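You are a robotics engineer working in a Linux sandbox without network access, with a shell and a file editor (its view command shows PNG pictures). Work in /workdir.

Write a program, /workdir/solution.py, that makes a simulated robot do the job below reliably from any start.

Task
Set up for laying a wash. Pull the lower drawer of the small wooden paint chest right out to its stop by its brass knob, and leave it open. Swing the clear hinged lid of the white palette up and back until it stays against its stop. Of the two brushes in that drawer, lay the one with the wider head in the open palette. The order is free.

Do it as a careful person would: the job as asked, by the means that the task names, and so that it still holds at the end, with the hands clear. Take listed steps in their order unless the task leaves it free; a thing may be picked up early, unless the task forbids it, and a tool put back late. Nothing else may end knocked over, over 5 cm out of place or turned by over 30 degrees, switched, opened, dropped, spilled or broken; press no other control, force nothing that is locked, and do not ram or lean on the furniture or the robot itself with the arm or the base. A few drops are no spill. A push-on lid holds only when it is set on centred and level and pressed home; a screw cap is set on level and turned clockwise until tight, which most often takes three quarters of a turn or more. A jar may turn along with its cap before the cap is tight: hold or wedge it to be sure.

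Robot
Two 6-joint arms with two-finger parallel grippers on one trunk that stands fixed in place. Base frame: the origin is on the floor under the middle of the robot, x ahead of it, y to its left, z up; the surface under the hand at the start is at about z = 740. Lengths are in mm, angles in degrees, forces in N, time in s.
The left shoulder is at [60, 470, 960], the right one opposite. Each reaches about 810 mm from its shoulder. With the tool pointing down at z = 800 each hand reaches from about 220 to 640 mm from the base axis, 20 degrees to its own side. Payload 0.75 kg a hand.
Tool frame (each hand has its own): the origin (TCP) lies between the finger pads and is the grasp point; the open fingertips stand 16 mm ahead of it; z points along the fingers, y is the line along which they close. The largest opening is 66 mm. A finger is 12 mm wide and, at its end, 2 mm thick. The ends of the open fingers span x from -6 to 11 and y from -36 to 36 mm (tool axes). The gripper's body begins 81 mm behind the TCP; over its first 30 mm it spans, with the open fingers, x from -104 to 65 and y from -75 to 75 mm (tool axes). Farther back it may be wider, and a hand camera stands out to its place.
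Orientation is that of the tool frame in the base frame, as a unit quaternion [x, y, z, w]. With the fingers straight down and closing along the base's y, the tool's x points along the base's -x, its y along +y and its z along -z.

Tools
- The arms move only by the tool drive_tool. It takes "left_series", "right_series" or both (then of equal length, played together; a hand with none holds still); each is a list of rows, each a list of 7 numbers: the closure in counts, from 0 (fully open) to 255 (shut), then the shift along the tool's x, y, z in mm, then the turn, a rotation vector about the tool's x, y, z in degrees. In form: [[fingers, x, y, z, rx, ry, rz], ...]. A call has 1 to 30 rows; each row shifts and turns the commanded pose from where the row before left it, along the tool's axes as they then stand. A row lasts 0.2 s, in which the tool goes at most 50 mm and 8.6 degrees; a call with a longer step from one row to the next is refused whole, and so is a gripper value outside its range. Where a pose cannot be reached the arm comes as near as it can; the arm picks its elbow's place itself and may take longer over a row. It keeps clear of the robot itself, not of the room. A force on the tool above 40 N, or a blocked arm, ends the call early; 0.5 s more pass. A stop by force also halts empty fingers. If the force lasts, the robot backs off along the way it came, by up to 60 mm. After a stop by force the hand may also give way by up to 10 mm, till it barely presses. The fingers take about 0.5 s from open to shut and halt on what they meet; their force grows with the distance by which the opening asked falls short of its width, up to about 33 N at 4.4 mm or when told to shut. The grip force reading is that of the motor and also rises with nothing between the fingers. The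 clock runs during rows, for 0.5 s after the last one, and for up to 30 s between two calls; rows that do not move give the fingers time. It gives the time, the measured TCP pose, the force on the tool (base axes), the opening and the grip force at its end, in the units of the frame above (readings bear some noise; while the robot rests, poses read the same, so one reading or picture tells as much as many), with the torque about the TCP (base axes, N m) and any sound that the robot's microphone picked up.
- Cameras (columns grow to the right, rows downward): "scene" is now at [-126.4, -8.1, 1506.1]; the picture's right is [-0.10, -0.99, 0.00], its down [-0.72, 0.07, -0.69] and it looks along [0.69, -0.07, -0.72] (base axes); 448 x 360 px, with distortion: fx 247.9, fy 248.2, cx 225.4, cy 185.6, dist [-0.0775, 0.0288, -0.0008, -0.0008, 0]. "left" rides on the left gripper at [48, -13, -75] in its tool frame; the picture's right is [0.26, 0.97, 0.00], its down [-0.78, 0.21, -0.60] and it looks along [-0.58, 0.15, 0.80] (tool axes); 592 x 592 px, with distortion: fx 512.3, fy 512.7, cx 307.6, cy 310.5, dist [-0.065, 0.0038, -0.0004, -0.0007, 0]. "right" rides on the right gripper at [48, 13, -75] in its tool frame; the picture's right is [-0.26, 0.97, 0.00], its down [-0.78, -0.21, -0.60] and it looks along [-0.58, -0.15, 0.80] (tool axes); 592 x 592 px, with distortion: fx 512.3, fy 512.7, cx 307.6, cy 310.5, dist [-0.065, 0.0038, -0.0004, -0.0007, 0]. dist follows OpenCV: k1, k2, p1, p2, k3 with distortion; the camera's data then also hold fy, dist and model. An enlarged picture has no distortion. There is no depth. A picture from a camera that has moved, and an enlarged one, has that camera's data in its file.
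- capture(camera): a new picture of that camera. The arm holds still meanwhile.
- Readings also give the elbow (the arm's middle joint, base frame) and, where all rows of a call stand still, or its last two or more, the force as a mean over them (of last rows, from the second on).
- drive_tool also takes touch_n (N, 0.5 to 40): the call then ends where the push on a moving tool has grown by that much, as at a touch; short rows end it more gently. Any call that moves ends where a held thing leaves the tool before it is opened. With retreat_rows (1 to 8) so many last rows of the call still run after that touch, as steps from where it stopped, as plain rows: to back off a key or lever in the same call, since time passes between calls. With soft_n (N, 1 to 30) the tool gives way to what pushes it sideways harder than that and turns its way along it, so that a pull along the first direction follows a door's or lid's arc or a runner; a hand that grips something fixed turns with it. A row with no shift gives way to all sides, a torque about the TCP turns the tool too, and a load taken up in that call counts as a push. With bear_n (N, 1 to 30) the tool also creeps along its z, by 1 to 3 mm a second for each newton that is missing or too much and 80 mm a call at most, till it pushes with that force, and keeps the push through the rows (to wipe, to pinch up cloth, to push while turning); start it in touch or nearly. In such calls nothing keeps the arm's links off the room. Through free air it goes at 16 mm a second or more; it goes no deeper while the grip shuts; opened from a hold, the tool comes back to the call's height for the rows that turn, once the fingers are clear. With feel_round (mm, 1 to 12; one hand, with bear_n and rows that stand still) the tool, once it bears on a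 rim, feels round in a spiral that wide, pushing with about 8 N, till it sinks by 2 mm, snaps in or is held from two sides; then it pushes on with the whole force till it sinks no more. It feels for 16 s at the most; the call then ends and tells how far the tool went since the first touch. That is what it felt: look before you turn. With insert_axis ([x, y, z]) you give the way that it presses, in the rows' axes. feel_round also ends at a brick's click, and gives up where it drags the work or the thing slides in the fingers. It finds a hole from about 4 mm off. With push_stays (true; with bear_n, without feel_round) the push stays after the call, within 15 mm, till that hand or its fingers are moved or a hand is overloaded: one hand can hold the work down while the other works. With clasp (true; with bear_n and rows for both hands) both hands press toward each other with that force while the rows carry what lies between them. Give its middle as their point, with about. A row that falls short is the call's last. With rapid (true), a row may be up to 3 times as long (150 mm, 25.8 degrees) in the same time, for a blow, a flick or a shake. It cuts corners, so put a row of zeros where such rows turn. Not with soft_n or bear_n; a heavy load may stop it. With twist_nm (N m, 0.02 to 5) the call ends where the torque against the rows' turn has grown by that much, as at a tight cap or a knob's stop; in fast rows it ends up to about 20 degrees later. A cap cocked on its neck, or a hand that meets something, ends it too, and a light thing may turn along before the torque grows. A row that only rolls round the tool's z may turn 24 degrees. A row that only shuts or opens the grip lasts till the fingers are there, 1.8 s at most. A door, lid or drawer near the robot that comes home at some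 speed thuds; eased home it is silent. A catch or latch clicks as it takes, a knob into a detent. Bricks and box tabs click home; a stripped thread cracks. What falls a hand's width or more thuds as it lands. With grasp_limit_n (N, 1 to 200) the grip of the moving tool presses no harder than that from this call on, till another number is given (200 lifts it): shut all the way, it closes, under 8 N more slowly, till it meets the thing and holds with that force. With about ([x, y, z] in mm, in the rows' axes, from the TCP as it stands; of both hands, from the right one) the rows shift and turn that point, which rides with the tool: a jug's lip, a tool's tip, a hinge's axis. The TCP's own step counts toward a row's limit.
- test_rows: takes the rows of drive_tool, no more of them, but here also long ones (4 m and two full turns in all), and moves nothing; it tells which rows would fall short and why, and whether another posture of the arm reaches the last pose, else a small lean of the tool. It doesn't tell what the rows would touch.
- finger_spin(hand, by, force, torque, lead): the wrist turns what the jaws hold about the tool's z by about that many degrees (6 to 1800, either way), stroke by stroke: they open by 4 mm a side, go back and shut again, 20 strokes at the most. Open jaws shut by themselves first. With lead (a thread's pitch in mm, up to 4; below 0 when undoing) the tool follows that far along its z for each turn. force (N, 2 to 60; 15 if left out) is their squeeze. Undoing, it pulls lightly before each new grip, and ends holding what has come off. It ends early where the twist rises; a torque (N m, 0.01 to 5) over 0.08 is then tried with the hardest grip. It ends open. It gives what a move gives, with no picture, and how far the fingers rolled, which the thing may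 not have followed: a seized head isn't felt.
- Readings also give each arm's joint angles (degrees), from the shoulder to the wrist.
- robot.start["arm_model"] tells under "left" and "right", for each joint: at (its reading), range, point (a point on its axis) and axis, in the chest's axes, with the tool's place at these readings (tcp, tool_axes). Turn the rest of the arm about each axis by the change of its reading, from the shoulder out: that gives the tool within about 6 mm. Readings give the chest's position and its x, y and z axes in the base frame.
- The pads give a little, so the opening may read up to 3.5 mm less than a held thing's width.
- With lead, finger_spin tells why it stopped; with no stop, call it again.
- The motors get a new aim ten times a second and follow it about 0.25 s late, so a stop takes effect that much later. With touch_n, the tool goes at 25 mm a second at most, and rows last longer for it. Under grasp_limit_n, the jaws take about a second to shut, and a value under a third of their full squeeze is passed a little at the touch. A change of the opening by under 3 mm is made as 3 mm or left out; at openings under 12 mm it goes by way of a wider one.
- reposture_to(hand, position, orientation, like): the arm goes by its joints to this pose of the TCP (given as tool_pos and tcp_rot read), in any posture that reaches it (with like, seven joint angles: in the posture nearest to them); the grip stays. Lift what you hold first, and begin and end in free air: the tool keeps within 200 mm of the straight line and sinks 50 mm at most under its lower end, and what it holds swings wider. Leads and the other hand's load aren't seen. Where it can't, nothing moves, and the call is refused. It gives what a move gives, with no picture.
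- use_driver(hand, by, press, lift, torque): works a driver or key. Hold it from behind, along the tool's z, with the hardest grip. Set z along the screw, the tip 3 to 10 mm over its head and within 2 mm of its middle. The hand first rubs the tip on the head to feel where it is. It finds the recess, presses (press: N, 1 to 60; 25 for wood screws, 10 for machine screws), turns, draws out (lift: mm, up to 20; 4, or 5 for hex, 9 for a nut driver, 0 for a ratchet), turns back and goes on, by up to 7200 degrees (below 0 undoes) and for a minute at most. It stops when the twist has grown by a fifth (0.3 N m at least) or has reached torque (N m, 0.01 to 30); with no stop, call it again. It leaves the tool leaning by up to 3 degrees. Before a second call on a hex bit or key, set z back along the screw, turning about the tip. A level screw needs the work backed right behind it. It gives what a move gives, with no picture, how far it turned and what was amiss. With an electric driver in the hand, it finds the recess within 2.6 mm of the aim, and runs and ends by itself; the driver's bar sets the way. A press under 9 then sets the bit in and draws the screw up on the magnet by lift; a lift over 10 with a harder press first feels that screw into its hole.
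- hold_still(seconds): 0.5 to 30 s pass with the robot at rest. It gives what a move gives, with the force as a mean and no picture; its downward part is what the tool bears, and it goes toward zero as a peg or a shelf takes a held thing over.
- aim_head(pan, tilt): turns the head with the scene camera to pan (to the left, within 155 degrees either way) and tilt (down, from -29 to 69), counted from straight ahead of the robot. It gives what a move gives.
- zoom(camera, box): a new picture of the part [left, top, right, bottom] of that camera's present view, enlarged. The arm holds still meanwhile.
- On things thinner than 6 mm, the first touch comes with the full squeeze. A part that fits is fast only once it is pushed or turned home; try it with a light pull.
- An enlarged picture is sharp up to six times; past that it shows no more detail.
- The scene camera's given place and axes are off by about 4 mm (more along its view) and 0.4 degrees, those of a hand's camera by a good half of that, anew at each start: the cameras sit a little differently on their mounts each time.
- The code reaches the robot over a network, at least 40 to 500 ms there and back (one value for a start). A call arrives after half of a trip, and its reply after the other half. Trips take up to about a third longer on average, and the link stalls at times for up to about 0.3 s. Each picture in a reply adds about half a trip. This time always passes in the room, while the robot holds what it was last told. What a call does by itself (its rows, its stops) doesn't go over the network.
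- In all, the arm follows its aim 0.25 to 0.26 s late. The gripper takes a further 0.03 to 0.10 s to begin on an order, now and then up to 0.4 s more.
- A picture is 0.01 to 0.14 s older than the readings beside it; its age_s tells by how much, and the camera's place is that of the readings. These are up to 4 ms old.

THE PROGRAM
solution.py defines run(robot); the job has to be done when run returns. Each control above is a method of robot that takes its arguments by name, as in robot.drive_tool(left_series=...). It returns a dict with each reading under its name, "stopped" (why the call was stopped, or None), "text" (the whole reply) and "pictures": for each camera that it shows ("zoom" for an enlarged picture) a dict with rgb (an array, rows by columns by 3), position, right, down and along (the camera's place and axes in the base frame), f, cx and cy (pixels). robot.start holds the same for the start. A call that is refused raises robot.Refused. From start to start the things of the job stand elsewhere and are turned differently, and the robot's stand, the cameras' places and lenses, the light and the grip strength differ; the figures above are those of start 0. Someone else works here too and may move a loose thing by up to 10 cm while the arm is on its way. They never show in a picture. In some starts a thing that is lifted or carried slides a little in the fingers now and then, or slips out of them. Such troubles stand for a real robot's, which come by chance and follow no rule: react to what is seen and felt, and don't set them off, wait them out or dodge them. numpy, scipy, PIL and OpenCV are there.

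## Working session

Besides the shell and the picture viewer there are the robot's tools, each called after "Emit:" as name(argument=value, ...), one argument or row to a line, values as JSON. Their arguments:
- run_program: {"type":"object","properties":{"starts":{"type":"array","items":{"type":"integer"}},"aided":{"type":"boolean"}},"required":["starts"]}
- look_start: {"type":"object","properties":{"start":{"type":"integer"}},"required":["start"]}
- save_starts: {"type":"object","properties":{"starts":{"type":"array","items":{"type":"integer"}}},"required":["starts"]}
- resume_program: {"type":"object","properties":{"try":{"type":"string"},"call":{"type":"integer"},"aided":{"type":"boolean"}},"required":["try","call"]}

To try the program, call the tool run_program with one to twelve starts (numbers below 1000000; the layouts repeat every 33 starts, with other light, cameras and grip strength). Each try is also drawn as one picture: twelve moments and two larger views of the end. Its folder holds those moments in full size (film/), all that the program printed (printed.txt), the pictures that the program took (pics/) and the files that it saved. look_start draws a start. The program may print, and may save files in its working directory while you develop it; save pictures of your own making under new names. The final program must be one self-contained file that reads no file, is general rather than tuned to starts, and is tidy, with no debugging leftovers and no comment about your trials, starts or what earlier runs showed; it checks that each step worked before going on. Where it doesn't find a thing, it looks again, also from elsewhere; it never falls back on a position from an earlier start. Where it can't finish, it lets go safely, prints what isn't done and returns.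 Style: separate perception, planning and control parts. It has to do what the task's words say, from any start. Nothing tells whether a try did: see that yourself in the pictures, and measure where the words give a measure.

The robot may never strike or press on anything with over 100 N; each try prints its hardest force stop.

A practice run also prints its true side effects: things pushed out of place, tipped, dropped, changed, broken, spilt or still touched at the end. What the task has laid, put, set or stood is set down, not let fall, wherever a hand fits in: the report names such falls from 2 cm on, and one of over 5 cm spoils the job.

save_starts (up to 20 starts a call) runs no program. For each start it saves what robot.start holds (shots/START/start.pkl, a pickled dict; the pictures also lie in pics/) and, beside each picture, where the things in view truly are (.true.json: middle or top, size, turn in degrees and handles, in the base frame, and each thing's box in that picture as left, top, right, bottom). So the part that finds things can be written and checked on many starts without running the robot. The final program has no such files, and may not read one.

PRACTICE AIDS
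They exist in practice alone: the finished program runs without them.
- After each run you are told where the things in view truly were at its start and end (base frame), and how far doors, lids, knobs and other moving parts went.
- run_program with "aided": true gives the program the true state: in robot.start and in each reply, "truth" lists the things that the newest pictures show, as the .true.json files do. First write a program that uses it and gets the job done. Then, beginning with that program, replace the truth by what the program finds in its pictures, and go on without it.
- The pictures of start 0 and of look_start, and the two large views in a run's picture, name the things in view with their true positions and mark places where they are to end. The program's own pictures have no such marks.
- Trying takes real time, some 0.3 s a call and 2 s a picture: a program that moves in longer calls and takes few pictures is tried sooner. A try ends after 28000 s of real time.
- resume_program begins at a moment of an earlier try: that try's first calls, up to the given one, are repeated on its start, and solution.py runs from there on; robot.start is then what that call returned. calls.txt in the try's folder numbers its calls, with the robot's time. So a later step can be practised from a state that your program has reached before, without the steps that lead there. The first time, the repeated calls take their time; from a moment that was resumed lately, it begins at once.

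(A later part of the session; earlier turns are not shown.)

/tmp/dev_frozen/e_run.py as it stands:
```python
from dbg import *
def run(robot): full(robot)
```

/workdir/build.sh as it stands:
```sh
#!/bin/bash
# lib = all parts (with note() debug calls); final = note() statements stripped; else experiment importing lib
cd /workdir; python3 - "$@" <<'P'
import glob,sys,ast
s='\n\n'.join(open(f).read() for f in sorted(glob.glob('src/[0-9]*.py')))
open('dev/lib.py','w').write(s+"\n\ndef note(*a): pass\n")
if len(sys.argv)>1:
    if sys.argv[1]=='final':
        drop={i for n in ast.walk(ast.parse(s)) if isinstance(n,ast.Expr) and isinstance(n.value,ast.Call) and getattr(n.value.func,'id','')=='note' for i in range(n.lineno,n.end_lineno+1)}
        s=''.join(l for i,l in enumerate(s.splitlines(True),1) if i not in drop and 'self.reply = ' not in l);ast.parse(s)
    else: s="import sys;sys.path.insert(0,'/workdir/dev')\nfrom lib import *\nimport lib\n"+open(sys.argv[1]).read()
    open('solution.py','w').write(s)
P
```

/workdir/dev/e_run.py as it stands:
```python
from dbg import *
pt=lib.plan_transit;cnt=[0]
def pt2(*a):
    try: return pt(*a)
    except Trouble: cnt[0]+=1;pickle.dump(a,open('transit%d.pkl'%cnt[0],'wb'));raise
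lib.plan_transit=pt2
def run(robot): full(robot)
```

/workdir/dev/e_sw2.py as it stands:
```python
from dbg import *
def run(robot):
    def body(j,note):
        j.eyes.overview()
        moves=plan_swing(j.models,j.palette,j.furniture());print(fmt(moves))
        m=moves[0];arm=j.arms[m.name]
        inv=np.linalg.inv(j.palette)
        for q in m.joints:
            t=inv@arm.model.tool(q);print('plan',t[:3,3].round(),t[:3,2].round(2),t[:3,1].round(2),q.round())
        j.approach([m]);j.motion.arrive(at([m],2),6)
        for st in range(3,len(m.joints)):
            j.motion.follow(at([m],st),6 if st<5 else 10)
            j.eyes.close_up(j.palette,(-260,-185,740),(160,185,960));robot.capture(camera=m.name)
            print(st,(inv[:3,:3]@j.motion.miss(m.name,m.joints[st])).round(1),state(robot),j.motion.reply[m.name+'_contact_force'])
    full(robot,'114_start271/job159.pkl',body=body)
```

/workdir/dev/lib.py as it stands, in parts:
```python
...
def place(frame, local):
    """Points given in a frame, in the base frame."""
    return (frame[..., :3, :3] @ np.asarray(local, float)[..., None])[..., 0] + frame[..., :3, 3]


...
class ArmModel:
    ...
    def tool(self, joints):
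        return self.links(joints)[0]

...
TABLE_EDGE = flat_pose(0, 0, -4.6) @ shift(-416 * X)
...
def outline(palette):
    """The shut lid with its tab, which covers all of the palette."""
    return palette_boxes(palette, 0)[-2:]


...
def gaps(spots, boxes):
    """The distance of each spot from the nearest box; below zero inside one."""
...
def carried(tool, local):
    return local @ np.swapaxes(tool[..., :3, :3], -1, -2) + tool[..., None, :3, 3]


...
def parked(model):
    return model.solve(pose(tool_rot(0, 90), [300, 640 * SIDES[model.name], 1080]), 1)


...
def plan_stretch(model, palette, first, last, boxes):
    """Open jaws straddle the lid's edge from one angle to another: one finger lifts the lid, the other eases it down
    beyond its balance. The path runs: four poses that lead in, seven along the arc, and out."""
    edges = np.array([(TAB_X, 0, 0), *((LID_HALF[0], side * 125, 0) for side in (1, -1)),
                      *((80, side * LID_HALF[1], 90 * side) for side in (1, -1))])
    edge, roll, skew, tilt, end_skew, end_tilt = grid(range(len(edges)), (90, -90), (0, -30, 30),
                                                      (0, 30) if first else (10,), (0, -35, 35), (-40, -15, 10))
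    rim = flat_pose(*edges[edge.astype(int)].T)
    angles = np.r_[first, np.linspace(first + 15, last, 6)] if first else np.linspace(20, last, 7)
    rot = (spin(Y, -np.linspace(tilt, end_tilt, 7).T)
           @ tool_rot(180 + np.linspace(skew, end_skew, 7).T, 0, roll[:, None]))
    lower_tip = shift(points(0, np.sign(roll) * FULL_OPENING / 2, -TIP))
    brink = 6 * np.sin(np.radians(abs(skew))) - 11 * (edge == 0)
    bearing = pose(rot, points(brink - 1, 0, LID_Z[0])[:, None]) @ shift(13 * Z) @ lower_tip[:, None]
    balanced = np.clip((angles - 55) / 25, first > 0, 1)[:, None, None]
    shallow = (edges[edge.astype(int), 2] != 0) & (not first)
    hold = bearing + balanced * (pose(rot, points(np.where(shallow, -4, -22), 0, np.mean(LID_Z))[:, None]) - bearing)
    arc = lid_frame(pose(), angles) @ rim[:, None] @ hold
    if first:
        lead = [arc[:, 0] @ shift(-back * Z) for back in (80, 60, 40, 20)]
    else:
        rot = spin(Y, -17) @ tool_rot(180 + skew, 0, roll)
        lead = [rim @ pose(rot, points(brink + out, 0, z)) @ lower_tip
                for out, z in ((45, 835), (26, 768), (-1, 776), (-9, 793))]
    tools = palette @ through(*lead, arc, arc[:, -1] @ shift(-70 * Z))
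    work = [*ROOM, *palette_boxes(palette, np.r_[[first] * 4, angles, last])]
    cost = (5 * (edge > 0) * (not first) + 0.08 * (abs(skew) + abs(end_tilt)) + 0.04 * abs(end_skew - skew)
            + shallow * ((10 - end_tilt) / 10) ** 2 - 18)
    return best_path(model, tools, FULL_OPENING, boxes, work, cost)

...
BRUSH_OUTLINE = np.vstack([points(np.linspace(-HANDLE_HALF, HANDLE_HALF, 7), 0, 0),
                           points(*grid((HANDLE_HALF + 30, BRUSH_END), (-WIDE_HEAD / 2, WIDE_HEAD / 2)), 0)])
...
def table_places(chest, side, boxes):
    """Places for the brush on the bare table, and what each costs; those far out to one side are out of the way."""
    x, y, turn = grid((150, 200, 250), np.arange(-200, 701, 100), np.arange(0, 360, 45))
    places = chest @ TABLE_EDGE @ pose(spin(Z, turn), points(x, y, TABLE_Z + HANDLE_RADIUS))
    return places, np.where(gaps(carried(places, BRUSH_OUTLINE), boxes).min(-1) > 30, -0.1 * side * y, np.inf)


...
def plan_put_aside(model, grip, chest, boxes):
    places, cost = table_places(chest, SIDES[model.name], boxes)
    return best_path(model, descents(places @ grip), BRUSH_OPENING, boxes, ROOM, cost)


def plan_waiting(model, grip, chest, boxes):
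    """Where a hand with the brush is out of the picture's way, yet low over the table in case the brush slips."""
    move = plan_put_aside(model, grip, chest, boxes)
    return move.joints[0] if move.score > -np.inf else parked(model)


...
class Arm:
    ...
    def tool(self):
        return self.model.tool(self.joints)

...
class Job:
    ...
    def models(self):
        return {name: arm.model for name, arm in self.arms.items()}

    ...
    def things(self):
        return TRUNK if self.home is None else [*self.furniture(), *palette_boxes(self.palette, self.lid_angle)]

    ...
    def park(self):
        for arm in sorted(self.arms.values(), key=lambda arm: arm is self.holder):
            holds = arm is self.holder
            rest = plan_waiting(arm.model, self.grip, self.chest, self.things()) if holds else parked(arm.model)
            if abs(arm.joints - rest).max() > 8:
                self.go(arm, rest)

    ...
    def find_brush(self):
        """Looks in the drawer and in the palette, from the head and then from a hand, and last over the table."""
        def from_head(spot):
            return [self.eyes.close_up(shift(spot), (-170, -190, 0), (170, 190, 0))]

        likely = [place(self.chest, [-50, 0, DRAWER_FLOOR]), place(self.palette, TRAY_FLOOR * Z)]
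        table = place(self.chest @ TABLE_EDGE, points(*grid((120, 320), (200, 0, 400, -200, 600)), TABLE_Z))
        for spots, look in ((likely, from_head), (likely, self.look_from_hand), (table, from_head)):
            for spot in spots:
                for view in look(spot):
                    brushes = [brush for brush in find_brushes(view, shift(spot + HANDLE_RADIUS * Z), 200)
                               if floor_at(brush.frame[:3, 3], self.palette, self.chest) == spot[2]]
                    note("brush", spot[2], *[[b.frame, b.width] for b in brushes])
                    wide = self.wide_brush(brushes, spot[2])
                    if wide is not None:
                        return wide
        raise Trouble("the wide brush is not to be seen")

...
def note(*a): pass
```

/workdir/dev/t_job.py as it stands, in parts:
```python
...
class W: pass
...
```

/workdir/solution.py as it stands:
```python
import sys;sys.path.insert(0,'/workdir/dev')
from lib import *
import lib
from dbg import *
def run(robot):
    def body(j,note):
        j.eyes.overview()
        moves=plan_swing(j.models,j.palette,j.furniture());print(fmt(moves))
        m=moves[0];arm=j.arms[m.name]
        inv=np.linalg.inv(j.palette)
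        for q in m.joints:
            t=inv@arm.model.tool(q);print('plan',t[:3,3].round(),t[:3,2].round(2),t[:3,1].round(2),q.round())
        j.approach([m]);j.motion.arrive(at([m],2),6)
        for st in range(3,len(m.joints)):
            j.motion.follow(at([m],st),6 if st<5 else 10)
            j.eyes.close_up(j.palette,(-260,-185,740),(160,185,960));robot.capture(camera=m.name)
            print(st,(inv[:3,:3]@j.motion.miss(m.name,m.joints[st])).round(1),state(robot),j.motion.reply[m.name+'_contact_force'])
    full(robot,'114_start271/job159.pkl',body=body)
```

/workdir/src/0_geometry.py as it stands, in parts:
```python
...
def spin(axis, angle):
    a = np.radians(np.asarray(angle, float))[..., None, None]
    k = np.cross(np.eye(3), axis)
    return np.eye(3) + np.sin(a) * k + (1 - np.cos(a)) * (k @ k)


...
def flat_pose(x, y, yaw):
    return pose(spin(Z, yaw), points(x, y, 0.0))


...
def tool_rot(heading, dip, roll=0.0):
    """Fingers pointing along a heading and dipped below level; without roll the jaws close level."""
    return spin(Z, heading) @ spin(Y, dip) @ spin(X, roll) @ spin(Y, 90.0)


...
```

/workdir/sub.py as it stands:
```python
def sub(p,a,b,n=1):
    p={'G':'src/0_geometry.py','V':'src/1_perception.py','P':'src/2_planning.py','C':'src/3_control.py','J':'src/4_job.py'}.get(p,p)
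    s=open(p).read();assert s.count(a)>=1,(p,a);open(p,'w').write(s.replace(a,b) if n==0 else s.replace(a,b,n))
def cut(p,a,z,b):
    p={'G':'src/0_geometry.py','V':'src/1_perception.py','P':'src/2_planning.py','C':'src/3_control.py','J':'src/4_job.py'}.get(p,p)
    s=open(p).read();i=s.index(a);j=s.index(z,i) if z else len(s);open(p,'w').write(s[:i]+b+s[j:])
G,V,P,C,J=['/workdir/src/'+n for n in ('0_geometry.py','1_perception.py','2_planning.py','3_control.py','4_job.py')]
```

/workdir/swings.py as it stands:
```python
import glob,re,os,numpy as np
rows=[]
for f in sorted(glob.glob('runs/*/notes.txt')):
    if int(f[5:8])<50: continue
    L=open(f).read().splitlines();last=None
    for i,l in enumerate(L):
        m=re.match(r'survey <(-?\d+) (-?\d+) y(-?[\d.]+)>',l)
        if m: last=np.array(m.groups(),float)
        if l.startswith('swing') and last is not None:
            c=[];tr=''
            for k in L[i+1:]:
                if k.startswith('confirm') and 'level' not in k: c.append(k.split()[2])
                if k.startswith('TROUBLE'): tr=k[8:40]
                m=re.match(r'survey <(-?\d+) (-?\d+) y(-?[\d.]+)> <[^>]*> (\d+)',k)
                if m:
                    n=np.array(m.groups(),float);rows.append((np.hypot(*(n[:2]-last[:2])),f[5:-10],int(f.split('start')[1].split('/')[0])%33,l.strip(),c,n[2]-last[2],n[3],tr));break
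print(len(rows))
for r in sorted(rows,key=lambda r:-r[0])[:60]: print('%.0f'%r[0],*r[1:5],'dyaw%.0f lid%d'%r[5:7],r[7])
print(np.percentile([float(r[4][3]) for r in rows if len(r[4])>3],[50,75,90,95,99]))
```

View /tmp/m.png

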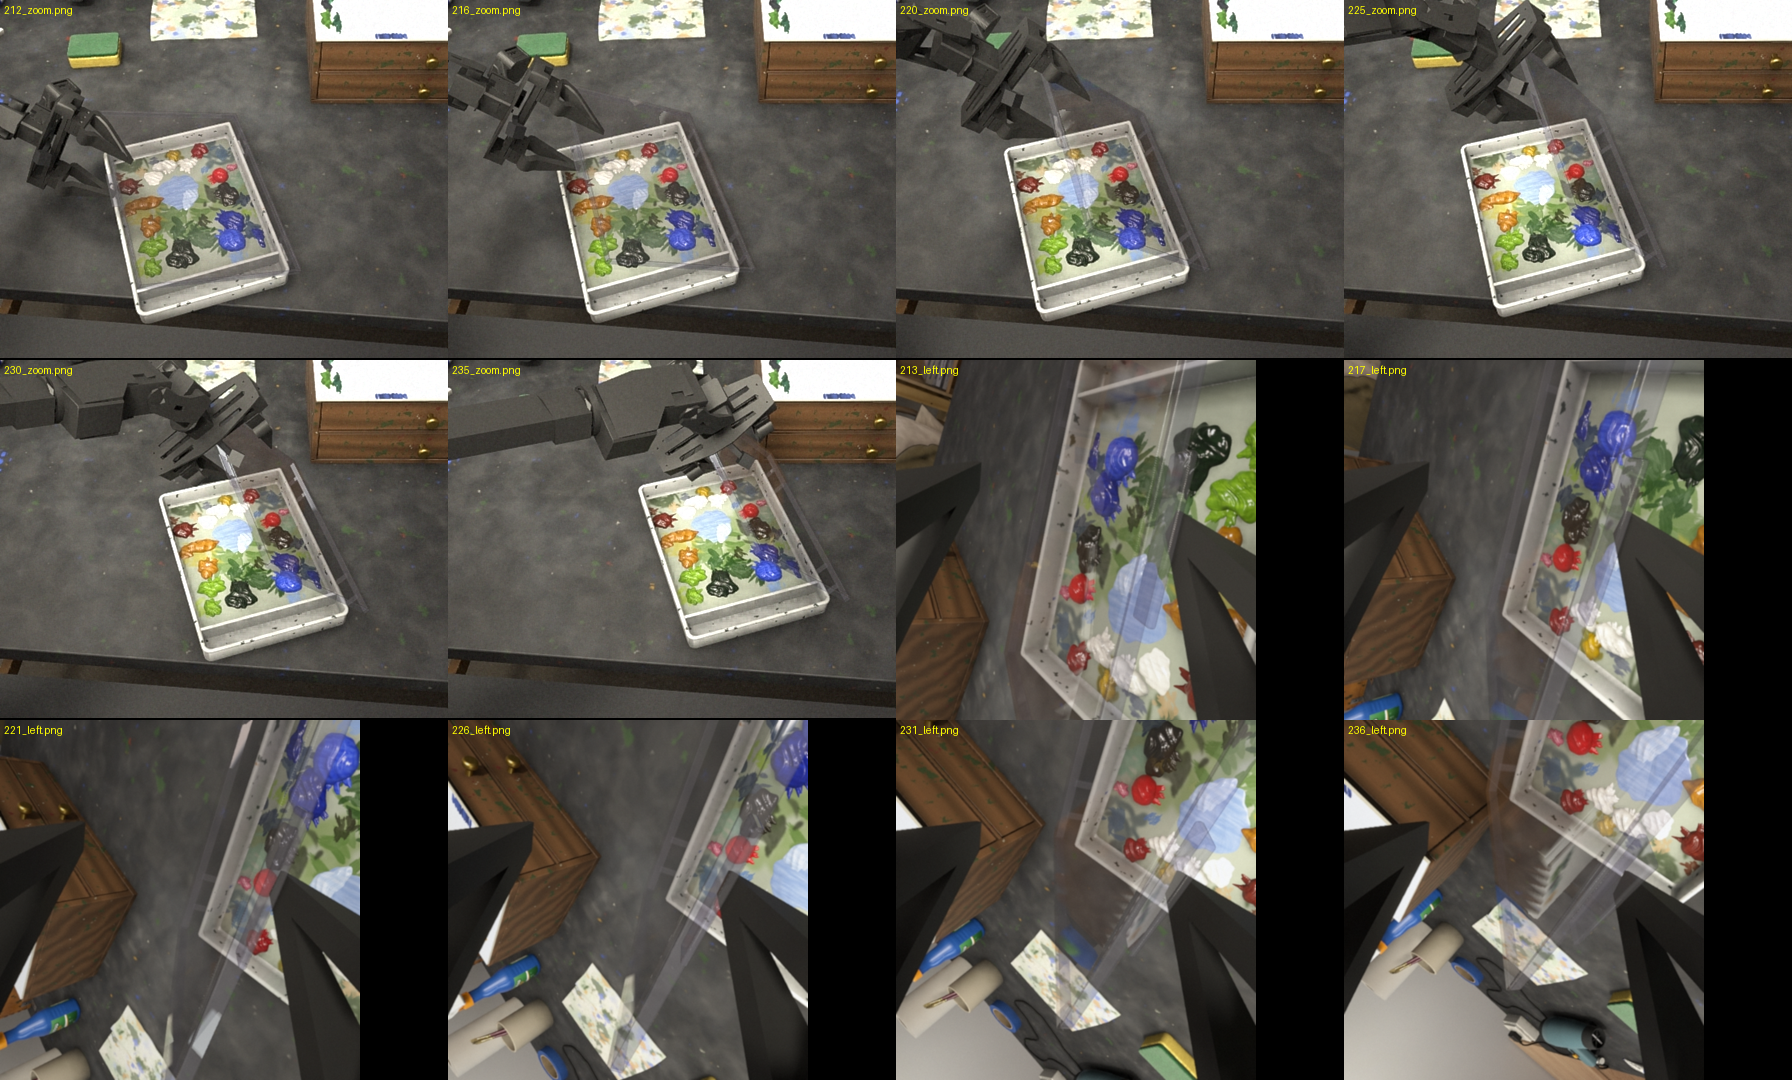

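```bash
cd /workdir; grep -nE "^(TAB|LID|TRAY|HINGE|RIM)" src/0_geometry.py src/1_perception.py; cat dev/t_el.py | head -30
```

```text
src/0_geometry.py:20:TABLE_Z = 740.0
src/0_geometry.py:23:TRAY_HALF = np.array([107.0, 156.0])
src/0_geometry.py:24:TRAY_FLOOR = 744.0
src/0_geometry.py:25:TRAY_TOP = 773.0
src/0_geometry.py:26:TRAY_WALL = 4.0
src/0_geometry.py:27:RIM_HALF = np.array([105.5, 154.3])
src/0_geometry.py:28:RIM_Z = 771.0
src/0_geometry.py:30:LID_HALF = np.array([112.0, 161.0])
src/0_geometry.py:31:LID_Z = (775.0, 787.0)
src/0_geometry.py:32:TAB_X = 127.0
src/0_geometry.py:33:TAB_WIDTH = 60.0
src/0_geometry.py:34:HINGE = np.array([-113.0, 0.0, 753.0])
src/0_geometry.py:35:LID_UPRIGHT = 88.0
src/0_geometry.py:36:LID_STOP = 109.0
src/1_perception.py:93:RIM_STRETCHES = 88
from t_job import *
f0=FMotion.follow
def f1(s,paths,*a,**k):
    for n,p in paths.items():
        p=np.atleast_2d(p);e=p[:,2].min()
        if e<48:
            who=[f.name for f in traceback.extract_stack() if f.filename.endswith('lib.py') and f.name in('shove','pry','swing','pull','pick','hand_over','set_down','calibrate','put_back','nudge','tip_back')][-1:]
            key=(n[0],*who);W.el[key]=min(W.el.get(key,99),e)
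    f0(s,paths,*a,**k)
FMotion.follow=FMotion.arrive=FMotion.travel=f1
def two(a):
    W.el={};return one(a)+' '+' '.join('%s:%.0f'%('-'.join(k),v) for k,v in W.el.items())
if __name__=='__main__':
    from multiprocessing import Pool
    K=int(os.environ.get("K",1));K0=int(os.environ.get("K0",0))
    for r in Pool(2).imap(two,[(s,k) for s in [int(a) for a in sys.argv[1:]] or [i for i in range(33) if i not in(6,8)] for k in range(K0,K0+K)]): print(r,flush=True)
```

```bash
cd /workdir; python3 - <<'E'
from sub import *
sub(P,'''    rim = flat_pose(*edges[edge.astype(int)].T)
''','''    rim = flat_pose(*edges[edge.astype(int)].T)
    tilt += 9 * (edge == 0) * (not first)
''')
sub(P,"rot = spin(Y, -17) @ tool_rot(180 + skew, 0, roll)","rot = spin(Y, -7 - tilt) @ tool_rot(180 + skew, 0, roll)")
E
sed -i 's/j.eyes.close_up(j.palette,(-260,-185,740),(160,185,960));robot.capture(camera=m.name)/pass/' dev/e_sw2.py; ./build.sh dev/e_sw2.py; grep -n "def grid" -A4 src/0_geometry.py
```

```text
88:def grid(*values):
89-    """Every combination of the values, one array for each argument."""
90-    return np.array(list(itertools.product(*values)), float).T
91-
92-
```

Emit:
resume_program(
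  try="114_start271",
  call=159,
  aided=true,
)

```text
start 271: the program ran to its end; ended at 513 s after 32 calls; force stops 0; side effects: lower drawer was not taken as far as it goes; picture: runs/117_start271/film.png
truly, at the start (base frame, mm): lower paint drawer middle [785.0, -190.0, 769.0], slid to 0.0 (shut 0.0, open 155.0); palette lid middle [405.0, 184.0, 784.0], turned to -0.0 degrees (shut 0.0, open 109.0); palette middle [405.0, 181.0, 756.0], turned 90.0 degrees
truly, at the end (base frame, mm): lower paint drawer middle [785.0, -190.0, 769.0], slid to 0.0 (shut 0.0, open 155.0); palette lid middle [470.0, 14.0, 853.0], turned to 109.0 degrees (shut 0.0, open 109.0); palette middle [400.0, 180.0, 756.0], turned 113.0 degrees; test board middle [805.0, -187.0, 890.0], turned -175.0 degrees; upper paint drawer middle [785.0, -190.0, 835.0], slid to 0.0 (shut 0.0, open 155.0)
truly, parts that move: lower paint drawer slides from 0 (shut) to 155 (open) mm: 0 at the start, 0 to 0 on the way, 0 at the end; palette lid turns from 0 (shut) to 109 (open) degrees: -0 at the start, -0 to 109 on the way, 109 at the end; upper paint drawer slides from 0 (shut) to 155 (open) mm: 0 at the start, 0 to 0 on the way, 0 at the end
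[l22]
plan [162.  -8. 871.] [-0.8  0.5 -0.4] [ 0.4 -0.  -0.9] [ -9.  23. 128.  66.  78. -49.]
plan [143.  -8. 804.] [-0.8  0.5 -0.4] [ 0.4 -0.  -0.9] [ -6.  36. 125.  71.  72. -58.]
plan [116.  -8. 812.] [-0.8  0.5 -0.4] [ 0.4 -0.  -0.9] [ -2.  35. 124.  74.  72. -55.]
plan [108.  -8. 829.] [-0.8  0.5 -0.4] [ 0.4 -0.  -0.9] [ -0.  32. 124.  75.  72. -52.]
plan [ 78.  -2. 880.] [-0.7  0.5 -0.6] [ 0.6 -0.  -0.8] [  8.  20. 120.  66.  67. -25.]
plan [ 43.  -1. 929.] [-0.7  0.3 -0.7] [ 0.7 -0.  -0.7] [ 15.   9. 119.  63.  56.  -8.]
plan [ -3.  -0. 967.] [-0.7  0.1 -0.8] [ 0.8 -0.  -0.7] [ 26.   5. 112.  50.  45.  17.]
plan [-53.   0. 981.] [-0.6 -0.  -0.8] [ 0.8 -0.  -0.6] [ 36.   8. 103.  27.  37.  45.]
plan [-101.    0.  973.] [-0.5 -0.2 -0.8] [ 0.9 -0.  -0.5] [45. 15. 92. -0. 38. 73.]
plan [-157.   -0.  968.] [-0.4 -0.4 -0.8] [ 0.9 -0.  -0.4] [ 52.  28.  75. -21.  48.  92.]
plan [-210.   -0.  950.] [-0.3 -0.6 -0.8] [ 0.9 -0.  -0.4] [ 58.  45.  50. -33.  62.  97.]
plan [-190.   40. 1004.] [-0.3 -0.6 -0.8] [ 0.9 -0.  -0.4] [ 62.  37.  55. -33.  68.  98.]
3 [ 0.5  1.2 -1. ] T[400 180 756 y113.0 t0 lid 5.1 dr 0.0] [2.3, -0.8, -5.0]
4 [ 0.3 -0.9  0.2] T[400 180 756 y113.0 t0 lid 20.0 dr 0.0] [6.9, 1.1, -5.9]
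5 [-1.3 -0.9  3.1] T[400 180 756 y113.0 t0 lid 35.7 dr 0.0] [8.0, -0.8, -0.8]
6 [ 0.1  1.  -0.3] T[400 180 756 y113.0 t0 lid 49.8 dr 0.0] [4.4, -1.1, 1.0]
7 [-0.4 -1.4  1.4] T[400 180 756 y113.0 t0 lid 62.0 dr 0.0] [1.3, -0.7, -1.7]
8 [0.9 1.2 0.8] T[400 180 756 y113.0 t0 lid 71.2 dr 0.0] [-3.3, 3.8, -3.0]
9 [ 0.1 -0.3 -0.3] T[400 180 756 y113.0 t0 lid 101.1 dr 0.0] [-2.6, 5.8, -2.3]
10 [-0.9  0.6  0.1] T[400 180 756 y113.0 t0 lid 109.0 dr 0.0] [1.8, -2.7, -0.4]
11 [ 2.2  0.  -5.5] T[400 180 756 y113.0 t0 lid 109.0 dr 0.0] [-5.0, 9.7, -4.9]
```

```bash
cd /workdir; python3 - <<'E'
from sub import *
sub(P,'''    rim = flat_pose(*edges[edge.astype(int)].T)
    tilt += 9 * (edge == 0) * (not first)
''','''    rim = flat_pose(*edges[edge.astype(int)].T)
    tilt += 9 * (edge == 0) * (not first)  # under the tab, the fingertip has to dip below the lid's skirt
''')
sub(P,"np.arange(-200, 701, 100), np.arange(0, 360, 45))","np.arange(-200, 801, 100), np.arange(0, 360, 45))")
sub(P,'''def plan_waiting(model, grip, chest, boxes):
    """Where a hand with the brush is out of the picture's way, yet low over the table in case the brush slips."""
    move = plan_put_aside(model, grip, chest, boxes)
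''','''def plan_waiting(model, grip, palette, chest, boxes):
    """Where a hand with the brush is out of the picture's way, yet low over the table in case the brush slips."""
    move = plan_put_aside(model, grip, chest, [*boxes, *outline(palette)])
''')
sub(J,'''        for arm in sorted(self.arms.values(), key=lambda arm: arm is self.holder):
            holds = arm is self.holder
            rest = plan_waiting(arm.model, self.grip, self.chest, self.things()) if holds else parked(arm.model)
''','''        for arm in sorted(self.arms.values(), key=lambda arm: arm is self.holder):
            rest = parked(arm.model)
            if arm is self.holder:
                rest = plan_waiting(arm.model, self.grip, self.palette, self.chest, self.things())
''')
sub(J,"(200, 0, 400, -200, 600)","(200, 0, 400, -200, 600, 800)")
E
./build.sh; cd dev; cat > t_sw.py <<'E'
from t_job import *
import lib
def n2(t,*a):
    if t=='swing':
        inv=np.linalg.inv(W.job.palette)
        for m in a[0]:
            p=(inv@W.job.models[m.name].tool(m.joints[4]))[:3,3];W.log.append('%s%.0f(%.0f,%.0f)e%.0f'%(m.name[0],m.score,*p[:2],m.joints[:,2].min()))
    if t=='lay':
        j=W.job;m=plan_put_aside(j.holder.model,j.grip,j.chest,[*j.things(),*outline(j.palette)])
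        W.log.append('wait:%s%s'%(m.name[0],place(np.linalg.inv(j.chest@TABLE_EDGE),j.holder.model.tool(m.joints[0])[:3,3])[:2].round().astype(int).tolist() if m.score>-np.inf else 'NONE'))
    note(t,*a)
lib.note=n2
if __name__=='__main__':
    from multiprocessing import Pool
    K=int(os.environ.get("K",1));K0=int(os.environ.get("K0",0))
    for r in Pool(2).imap(one,[(s,k) for s in [int(a) for a in sys.argv[1:]] or [i for i in range(33) if i not in(6,8)] for k in range(K0,K0+K)]): print(r,flush=True)
E
timeout 575 python3 t_sw.py > /tmp/sw_new.txt; cat /tmp/sw_new.txt
```

```text
 0/0 ( -36   11 -15) b-52,46,-87 shove pry pry pry shove pull swing r17(48,160)e99 wait:r[175, -233] Done. 10s transit0.2
 1/0 (  15   11   1) b-58,69,-85 pry pry shove pull swing r17(51,-160)e99 l33(-11,0)e48 over wait:l[242, 803] Done. 27s transit0.2
 2/0 (  -4    4  11) b-59,29,-89 shove pry swing l18(48,-160)e98 pull over wait:l[244, 800] Done. 21s transit0.2
 3/0 (   7    2  -7) b-53,29,-87 shove pry shove swing r16(76,125)e57 l41(-20,-125)e104 pull over wait:l[244, 800] Done. 28s transit0.2
 4/0 (  27   -0  19) b-67,23,-92 shove pry pry shove swing r27(50,157)e58 l40(-25,-139)e122 pull wait:r[180, -233] Done. 55s transit0.1
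 5/0 (   6    6 -10) b-54,9,-90 pry pry shove swing r24(76,-125)e59 l38(-20,125)e50 pull over wait:l[244, 800] Done. 32s transit0.2
 7/0 (  -3  -36  21) b-68,29,-86 shove pry swing l38(75,-0)e89 r40(-25,139)e107 pull over wait:l[243, 800] Done. 33s transit0.2
 9/0 ( -28   38  14) b-60,71,-87 pry shove swing l36(78,-2)e93 r40(-25,139)e132 pull wait:r[178, -179] Done. 7s transit0.2
10/0 (  -5   22   1) b-66,29,-90 pry shove swing r22(76,-125)e54 pull wait:r[171, -166] Done. 4s transit0.1
11/0 (  -7    3  11) b-59,29,-93 shove pry swing r14(76,-125)e56 l19(-11,-0)e39 pull over wait:l[242, 800] Done. 26s transit0.4
12/0 (  -4    3   1) b-63,9,-92 pry pry swing l18(48,-160)e97 pull over wait:l[244, 800] Done. 21s transit0.2
13/0 (   9   25 -19) b-60,94,-89 pry shove swing r16(48,-160)e87 pull over wait:l[244, 800] Done. 20s transit0.3
14/0 (  14   -8  -0) b-56,29,-93 pry shove swing l17(79,127)e60 pull over wait:l[242, 803] Done. 17s transit0.1
15/0 (   3    1  -0) b-56,29,-92 pry swing l38(75,0)e53 pull over wait:l[243, 800] Done. 20s transit0.1
16/0 ( -13   16  -0) b-54,-27,-91 pry shove swing r35(78,2)e55 l37(-25,-139)e140 pull wait:r[112, -196] Done. 9s transit0.3
17/0 (  32    3  24) b-53,-17,-95 shove pry swing r38(75,0)e71 l34(-25,-139)e68 pull wait:r[115, -196] Done. 22s transit0.4
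18/0 (  -8   -7  -2) b-53,29,-93 pry pry pry swing l20(50,-157)e73 pull over wait:l[257, 800] Done. 17s transit0.2
19/0 (  -8   22  -1) b-53,29,-93 pry shove pry swing l24(50,157)e125 pull wait:r[176, -232] Done. 7s transit0.2
20/0 (   4    9  21) b-65,90,-89 shove pry shove swing l25(50,157)e118 r39(-25,-139)e74 pull over wait:l[242, 800] Done. 28s transit0.5
21/0 (  -2    5 -12) b-63,29,-95 shove pry pry pry shove swing l19(50,157)e104 pull wait:r[119, -197] Done. 12s transit0.1
22/0 ( -16   34  19) b-66,29,-91 pry shove swing r36(78,1)e67 l37(-20,-125)e116 pull wait:r[172, -169] Done. 7s transit0.1
23/0 (   1   35 -25) b-62,29,-92 shove pry swing r21(50,-157)e130 pull wait:r[119, -197] Done. 6s transit0.1
24/0 (  10   12 -12) b-58,24,-86 shove pry pry swing r16(78,1)e41 l37(-20,-125)e130 pull over wait:l[243, 800] Done. 32s transit0.4
25/0 ( -38    1 -26) b-61,29,-88 pry shove swing l19(50,157)e102 pull wait:r[227, -232] Done. 5s transit0.1
26/0 ( -24   10 -14) b-69,29,-91 shove pry swing r37(75,-0)e98 l39(-25,-139)e129 pull wait:r[180, -233] Done. 11s transit0.5
27/0 (  -5   -2   2) b-64,79,-94 pry swing l28(78,1)e56 pull over wait:l[158, 798] Done. 21s transit0.2
28/0 (   1   -7  24) b-52,29,-94 shove pry swing l18(48,-160)e80 pull over wait:l[243, 800] Done. 26s transit0.4
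29/0 (   5   11  -2) b-63,29,-93 pry swing r33(78,-1)e50 l37(29,-139)e103 pull over wait:l[243, 800] Done. 23s transit0.2
30/0 (   8    7  13) b-67,29,-92 shove pry pry shove swing r16(48,-160)e84 pull wait:r[180, -233] Done. 9s transit0.1
31/0 (  -5  -11   2) b-69,29,-89 pry pry swing l11(48,-160)e79 pull over wait:l[240, 793] Done. 15s transit0.3
32/0 (  -1   10  19) b-59,29,-85 shove pry pry shove swing l20(76,125)e48 pull over wait:l[243, 800] Done. 29s transit0.1
```

```bash
cd /workdir; python3 - <<'E'
from sub import *
sub(P,'''    return places, np.where(gaps(carried(places, BRUSH_OUTLINE), boxes).min(-1) > 30, -0.1 * side * y, np.inf)
''','''    free = gaps(carried(places, BRUSH_OUTLINE), boxes).min(-1) > 30
    return places, np.where(free, 0.1 * abs(y - 250 - 450 * side), np.inf)
''')
E
./build.sh; mkdir -p /tmp/oldsw; cd dev; sed -i 's/tilt += 9 \* (edge == 0)/tilt += 0 * (edge == 0)/' lib.py; timeout 575 python3 t_sw.py > /tmp/sw_old.txt; cd ..; ./build.sh; python3 - <<'E'
import re
for a,b in zip(open('/tmp/sw_old.txt'),open('/tmp/sw_new.txt')):
    f=lambda s:s[5:22]+' '.join(re.findall(r'[lr]\d+\([^)]*\)e\d+',s))
    print(a[:2],f(a).ljust(58),'|',f(b) if f(a)!=f(b) else '=', re.findall(r'wait:\S+ ?\S*',a))
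E
```

```text
 0 ( -36   11 -15) br17(48,160)e99                            | = ['wait:r[175, -233]']
 1 (  15   11   1) br17(51,-160)e99 l33(-11,0)e48             | = ['wait:l[142, 703]']
 2 (  -4    4  11) bl18(48,-160)e98                           | = ['wait:l[244, 700]']
 3 (  -2   -2  -9) br17(82,2)e48 l37(-20,-125)e96             | (   7    2  -7) br16(76,125)e57 l41(-20,-125)e104 ['wait:l[244, 800]']
 4 (  27   -0  19) br27(50,157)e58 l40(-25,-139)e122          | = ['wait:r[180, -233]']
 5 (   6    6 -10) br24(76,-125)e59 l38(-20,125)e50           | = ['wait:l[244, 800]']
 7 (  -3  -36  21) bl30(80,-0)e89 r40(-25,139)e107            | (  -3  -36  21) bl38(75,-0)e89 r40(-25,139)e107 ['wait:l[243, 700]']
 9 ( -28   38  14) bl25(76,-125)e96 r40(-25,139)e132          | ( -28   38  14) bl36(78,-2)e93 r40(-25,139)e132 ['wait:r[178, -179]']
10 (  -5   22   1) br22(76,-125)e54                           | = ['wait:r[171, -166]']
11 (  -7    3  11) br14(76,-125)e56 l19(-11,-0)e39            | = ['wait:l[242, 800]']
12 (  -4    3   1) bl18(48,-160)e97                           | = ['wait:l[144, 700]']
13 (   9   25 -19) br16(48,-160)e87                           | = ['wait:l[244, 700]']
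14 (  14   -8  -0) bl17(79,127)e60                            | = ['wait:l[247, 708]']
15 (   3   -3   3) br16(79,127)e52 l41(37,-125)e74            | (   3    1  -0) bl38(75,0)e53 ['wait:l[257, 800]']
16 ( -13   16  -0) br28(80,0)e98 l37(-25,-139)e140            | ( -13   16  -0) br35(78,2)e55 l37(-25,-139)e140 ['wait:r[112, -196]']
17 (  32    3  24) br31(80,0)e71 l34(-25,-139)e68             | (  32    3  24) br38(75,0)e71 l34(-25,-139)e68 ['wait:r[115, -196]']
18 (  -8   -7  -2) bl20(50,-157)e73                           | = ['wait:l[257, 700]']
19 (  -8   22  -1) bl24(50,157)e125                           | = ['wait:r[176, -232]']
20 (   4    9  21) bl25(50,157)e118 r39(-25,-139)e74          | = ['wait:l[242, 700]']
21 (  -2    5 -12) bl19(50,157)e104                           | = ['wait:r[119, -197]']
22 ( -13   39  22) br24(76,125)e94 l41(-20,-125)e85           | ( -16   34  19) br36(78,1)e67 l37(-20,-125)e116 ['wait:r[172, -169]']
23 (   1   35 -25) br21(50,-157)e130                          | = ['wait:r[119, -197]']
24 (  10   12 -12) br11(79,124)e47 l37(-20,-125)e130          | (  10   12 -12) br16(78,1)e41 l37(-20,-125)e130 ['wait:l[243, 800]']
25 ( -38    1 -26) bl19(50,157)e102                           | = ['wait:r[227, -232]']
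26 ( -25   10 -14) br29(80,-0)e115 l39(-25,-139)e129          | ( -24   10 -14) br37(75,-0)e98 l39(-25,-139)e129 ['wait:r[180, -233]']
27 (  -2    1   1) br14(79,127)e64 l41(-20,-125)e82           | (  -5   -2   2) bl28(78,1)e56 ['wait:l[158, 798]']
28 (   1   -7  24) bl18(48,-160)e80                           | = ['wait:l[243, 700]']
29 (   4    9  -2) br27(76,-125)e64 l16(29,-139)e77           | (   5   11  -2) br33(78,-1)e50 l37(29,-139)e103 ['wait:l[243, 800]']
30 (   8    7  13) br16(48,-160)e84                           | = ['wait:r[180, -233]']
31 (  -5  -11   2) bl11(48,-160)e79                           | = ['wait:l[138, 702]']
32 (  -1   10  19) bl20(76,125)e48                            | = ['wait:l[243, 700]']
```

```bash
cd /workdir; ./build.sh dev/e_run.py; rm -rf bak/ctx14a; cp -r src bak/ctx14a
```

```text
(no output)
```

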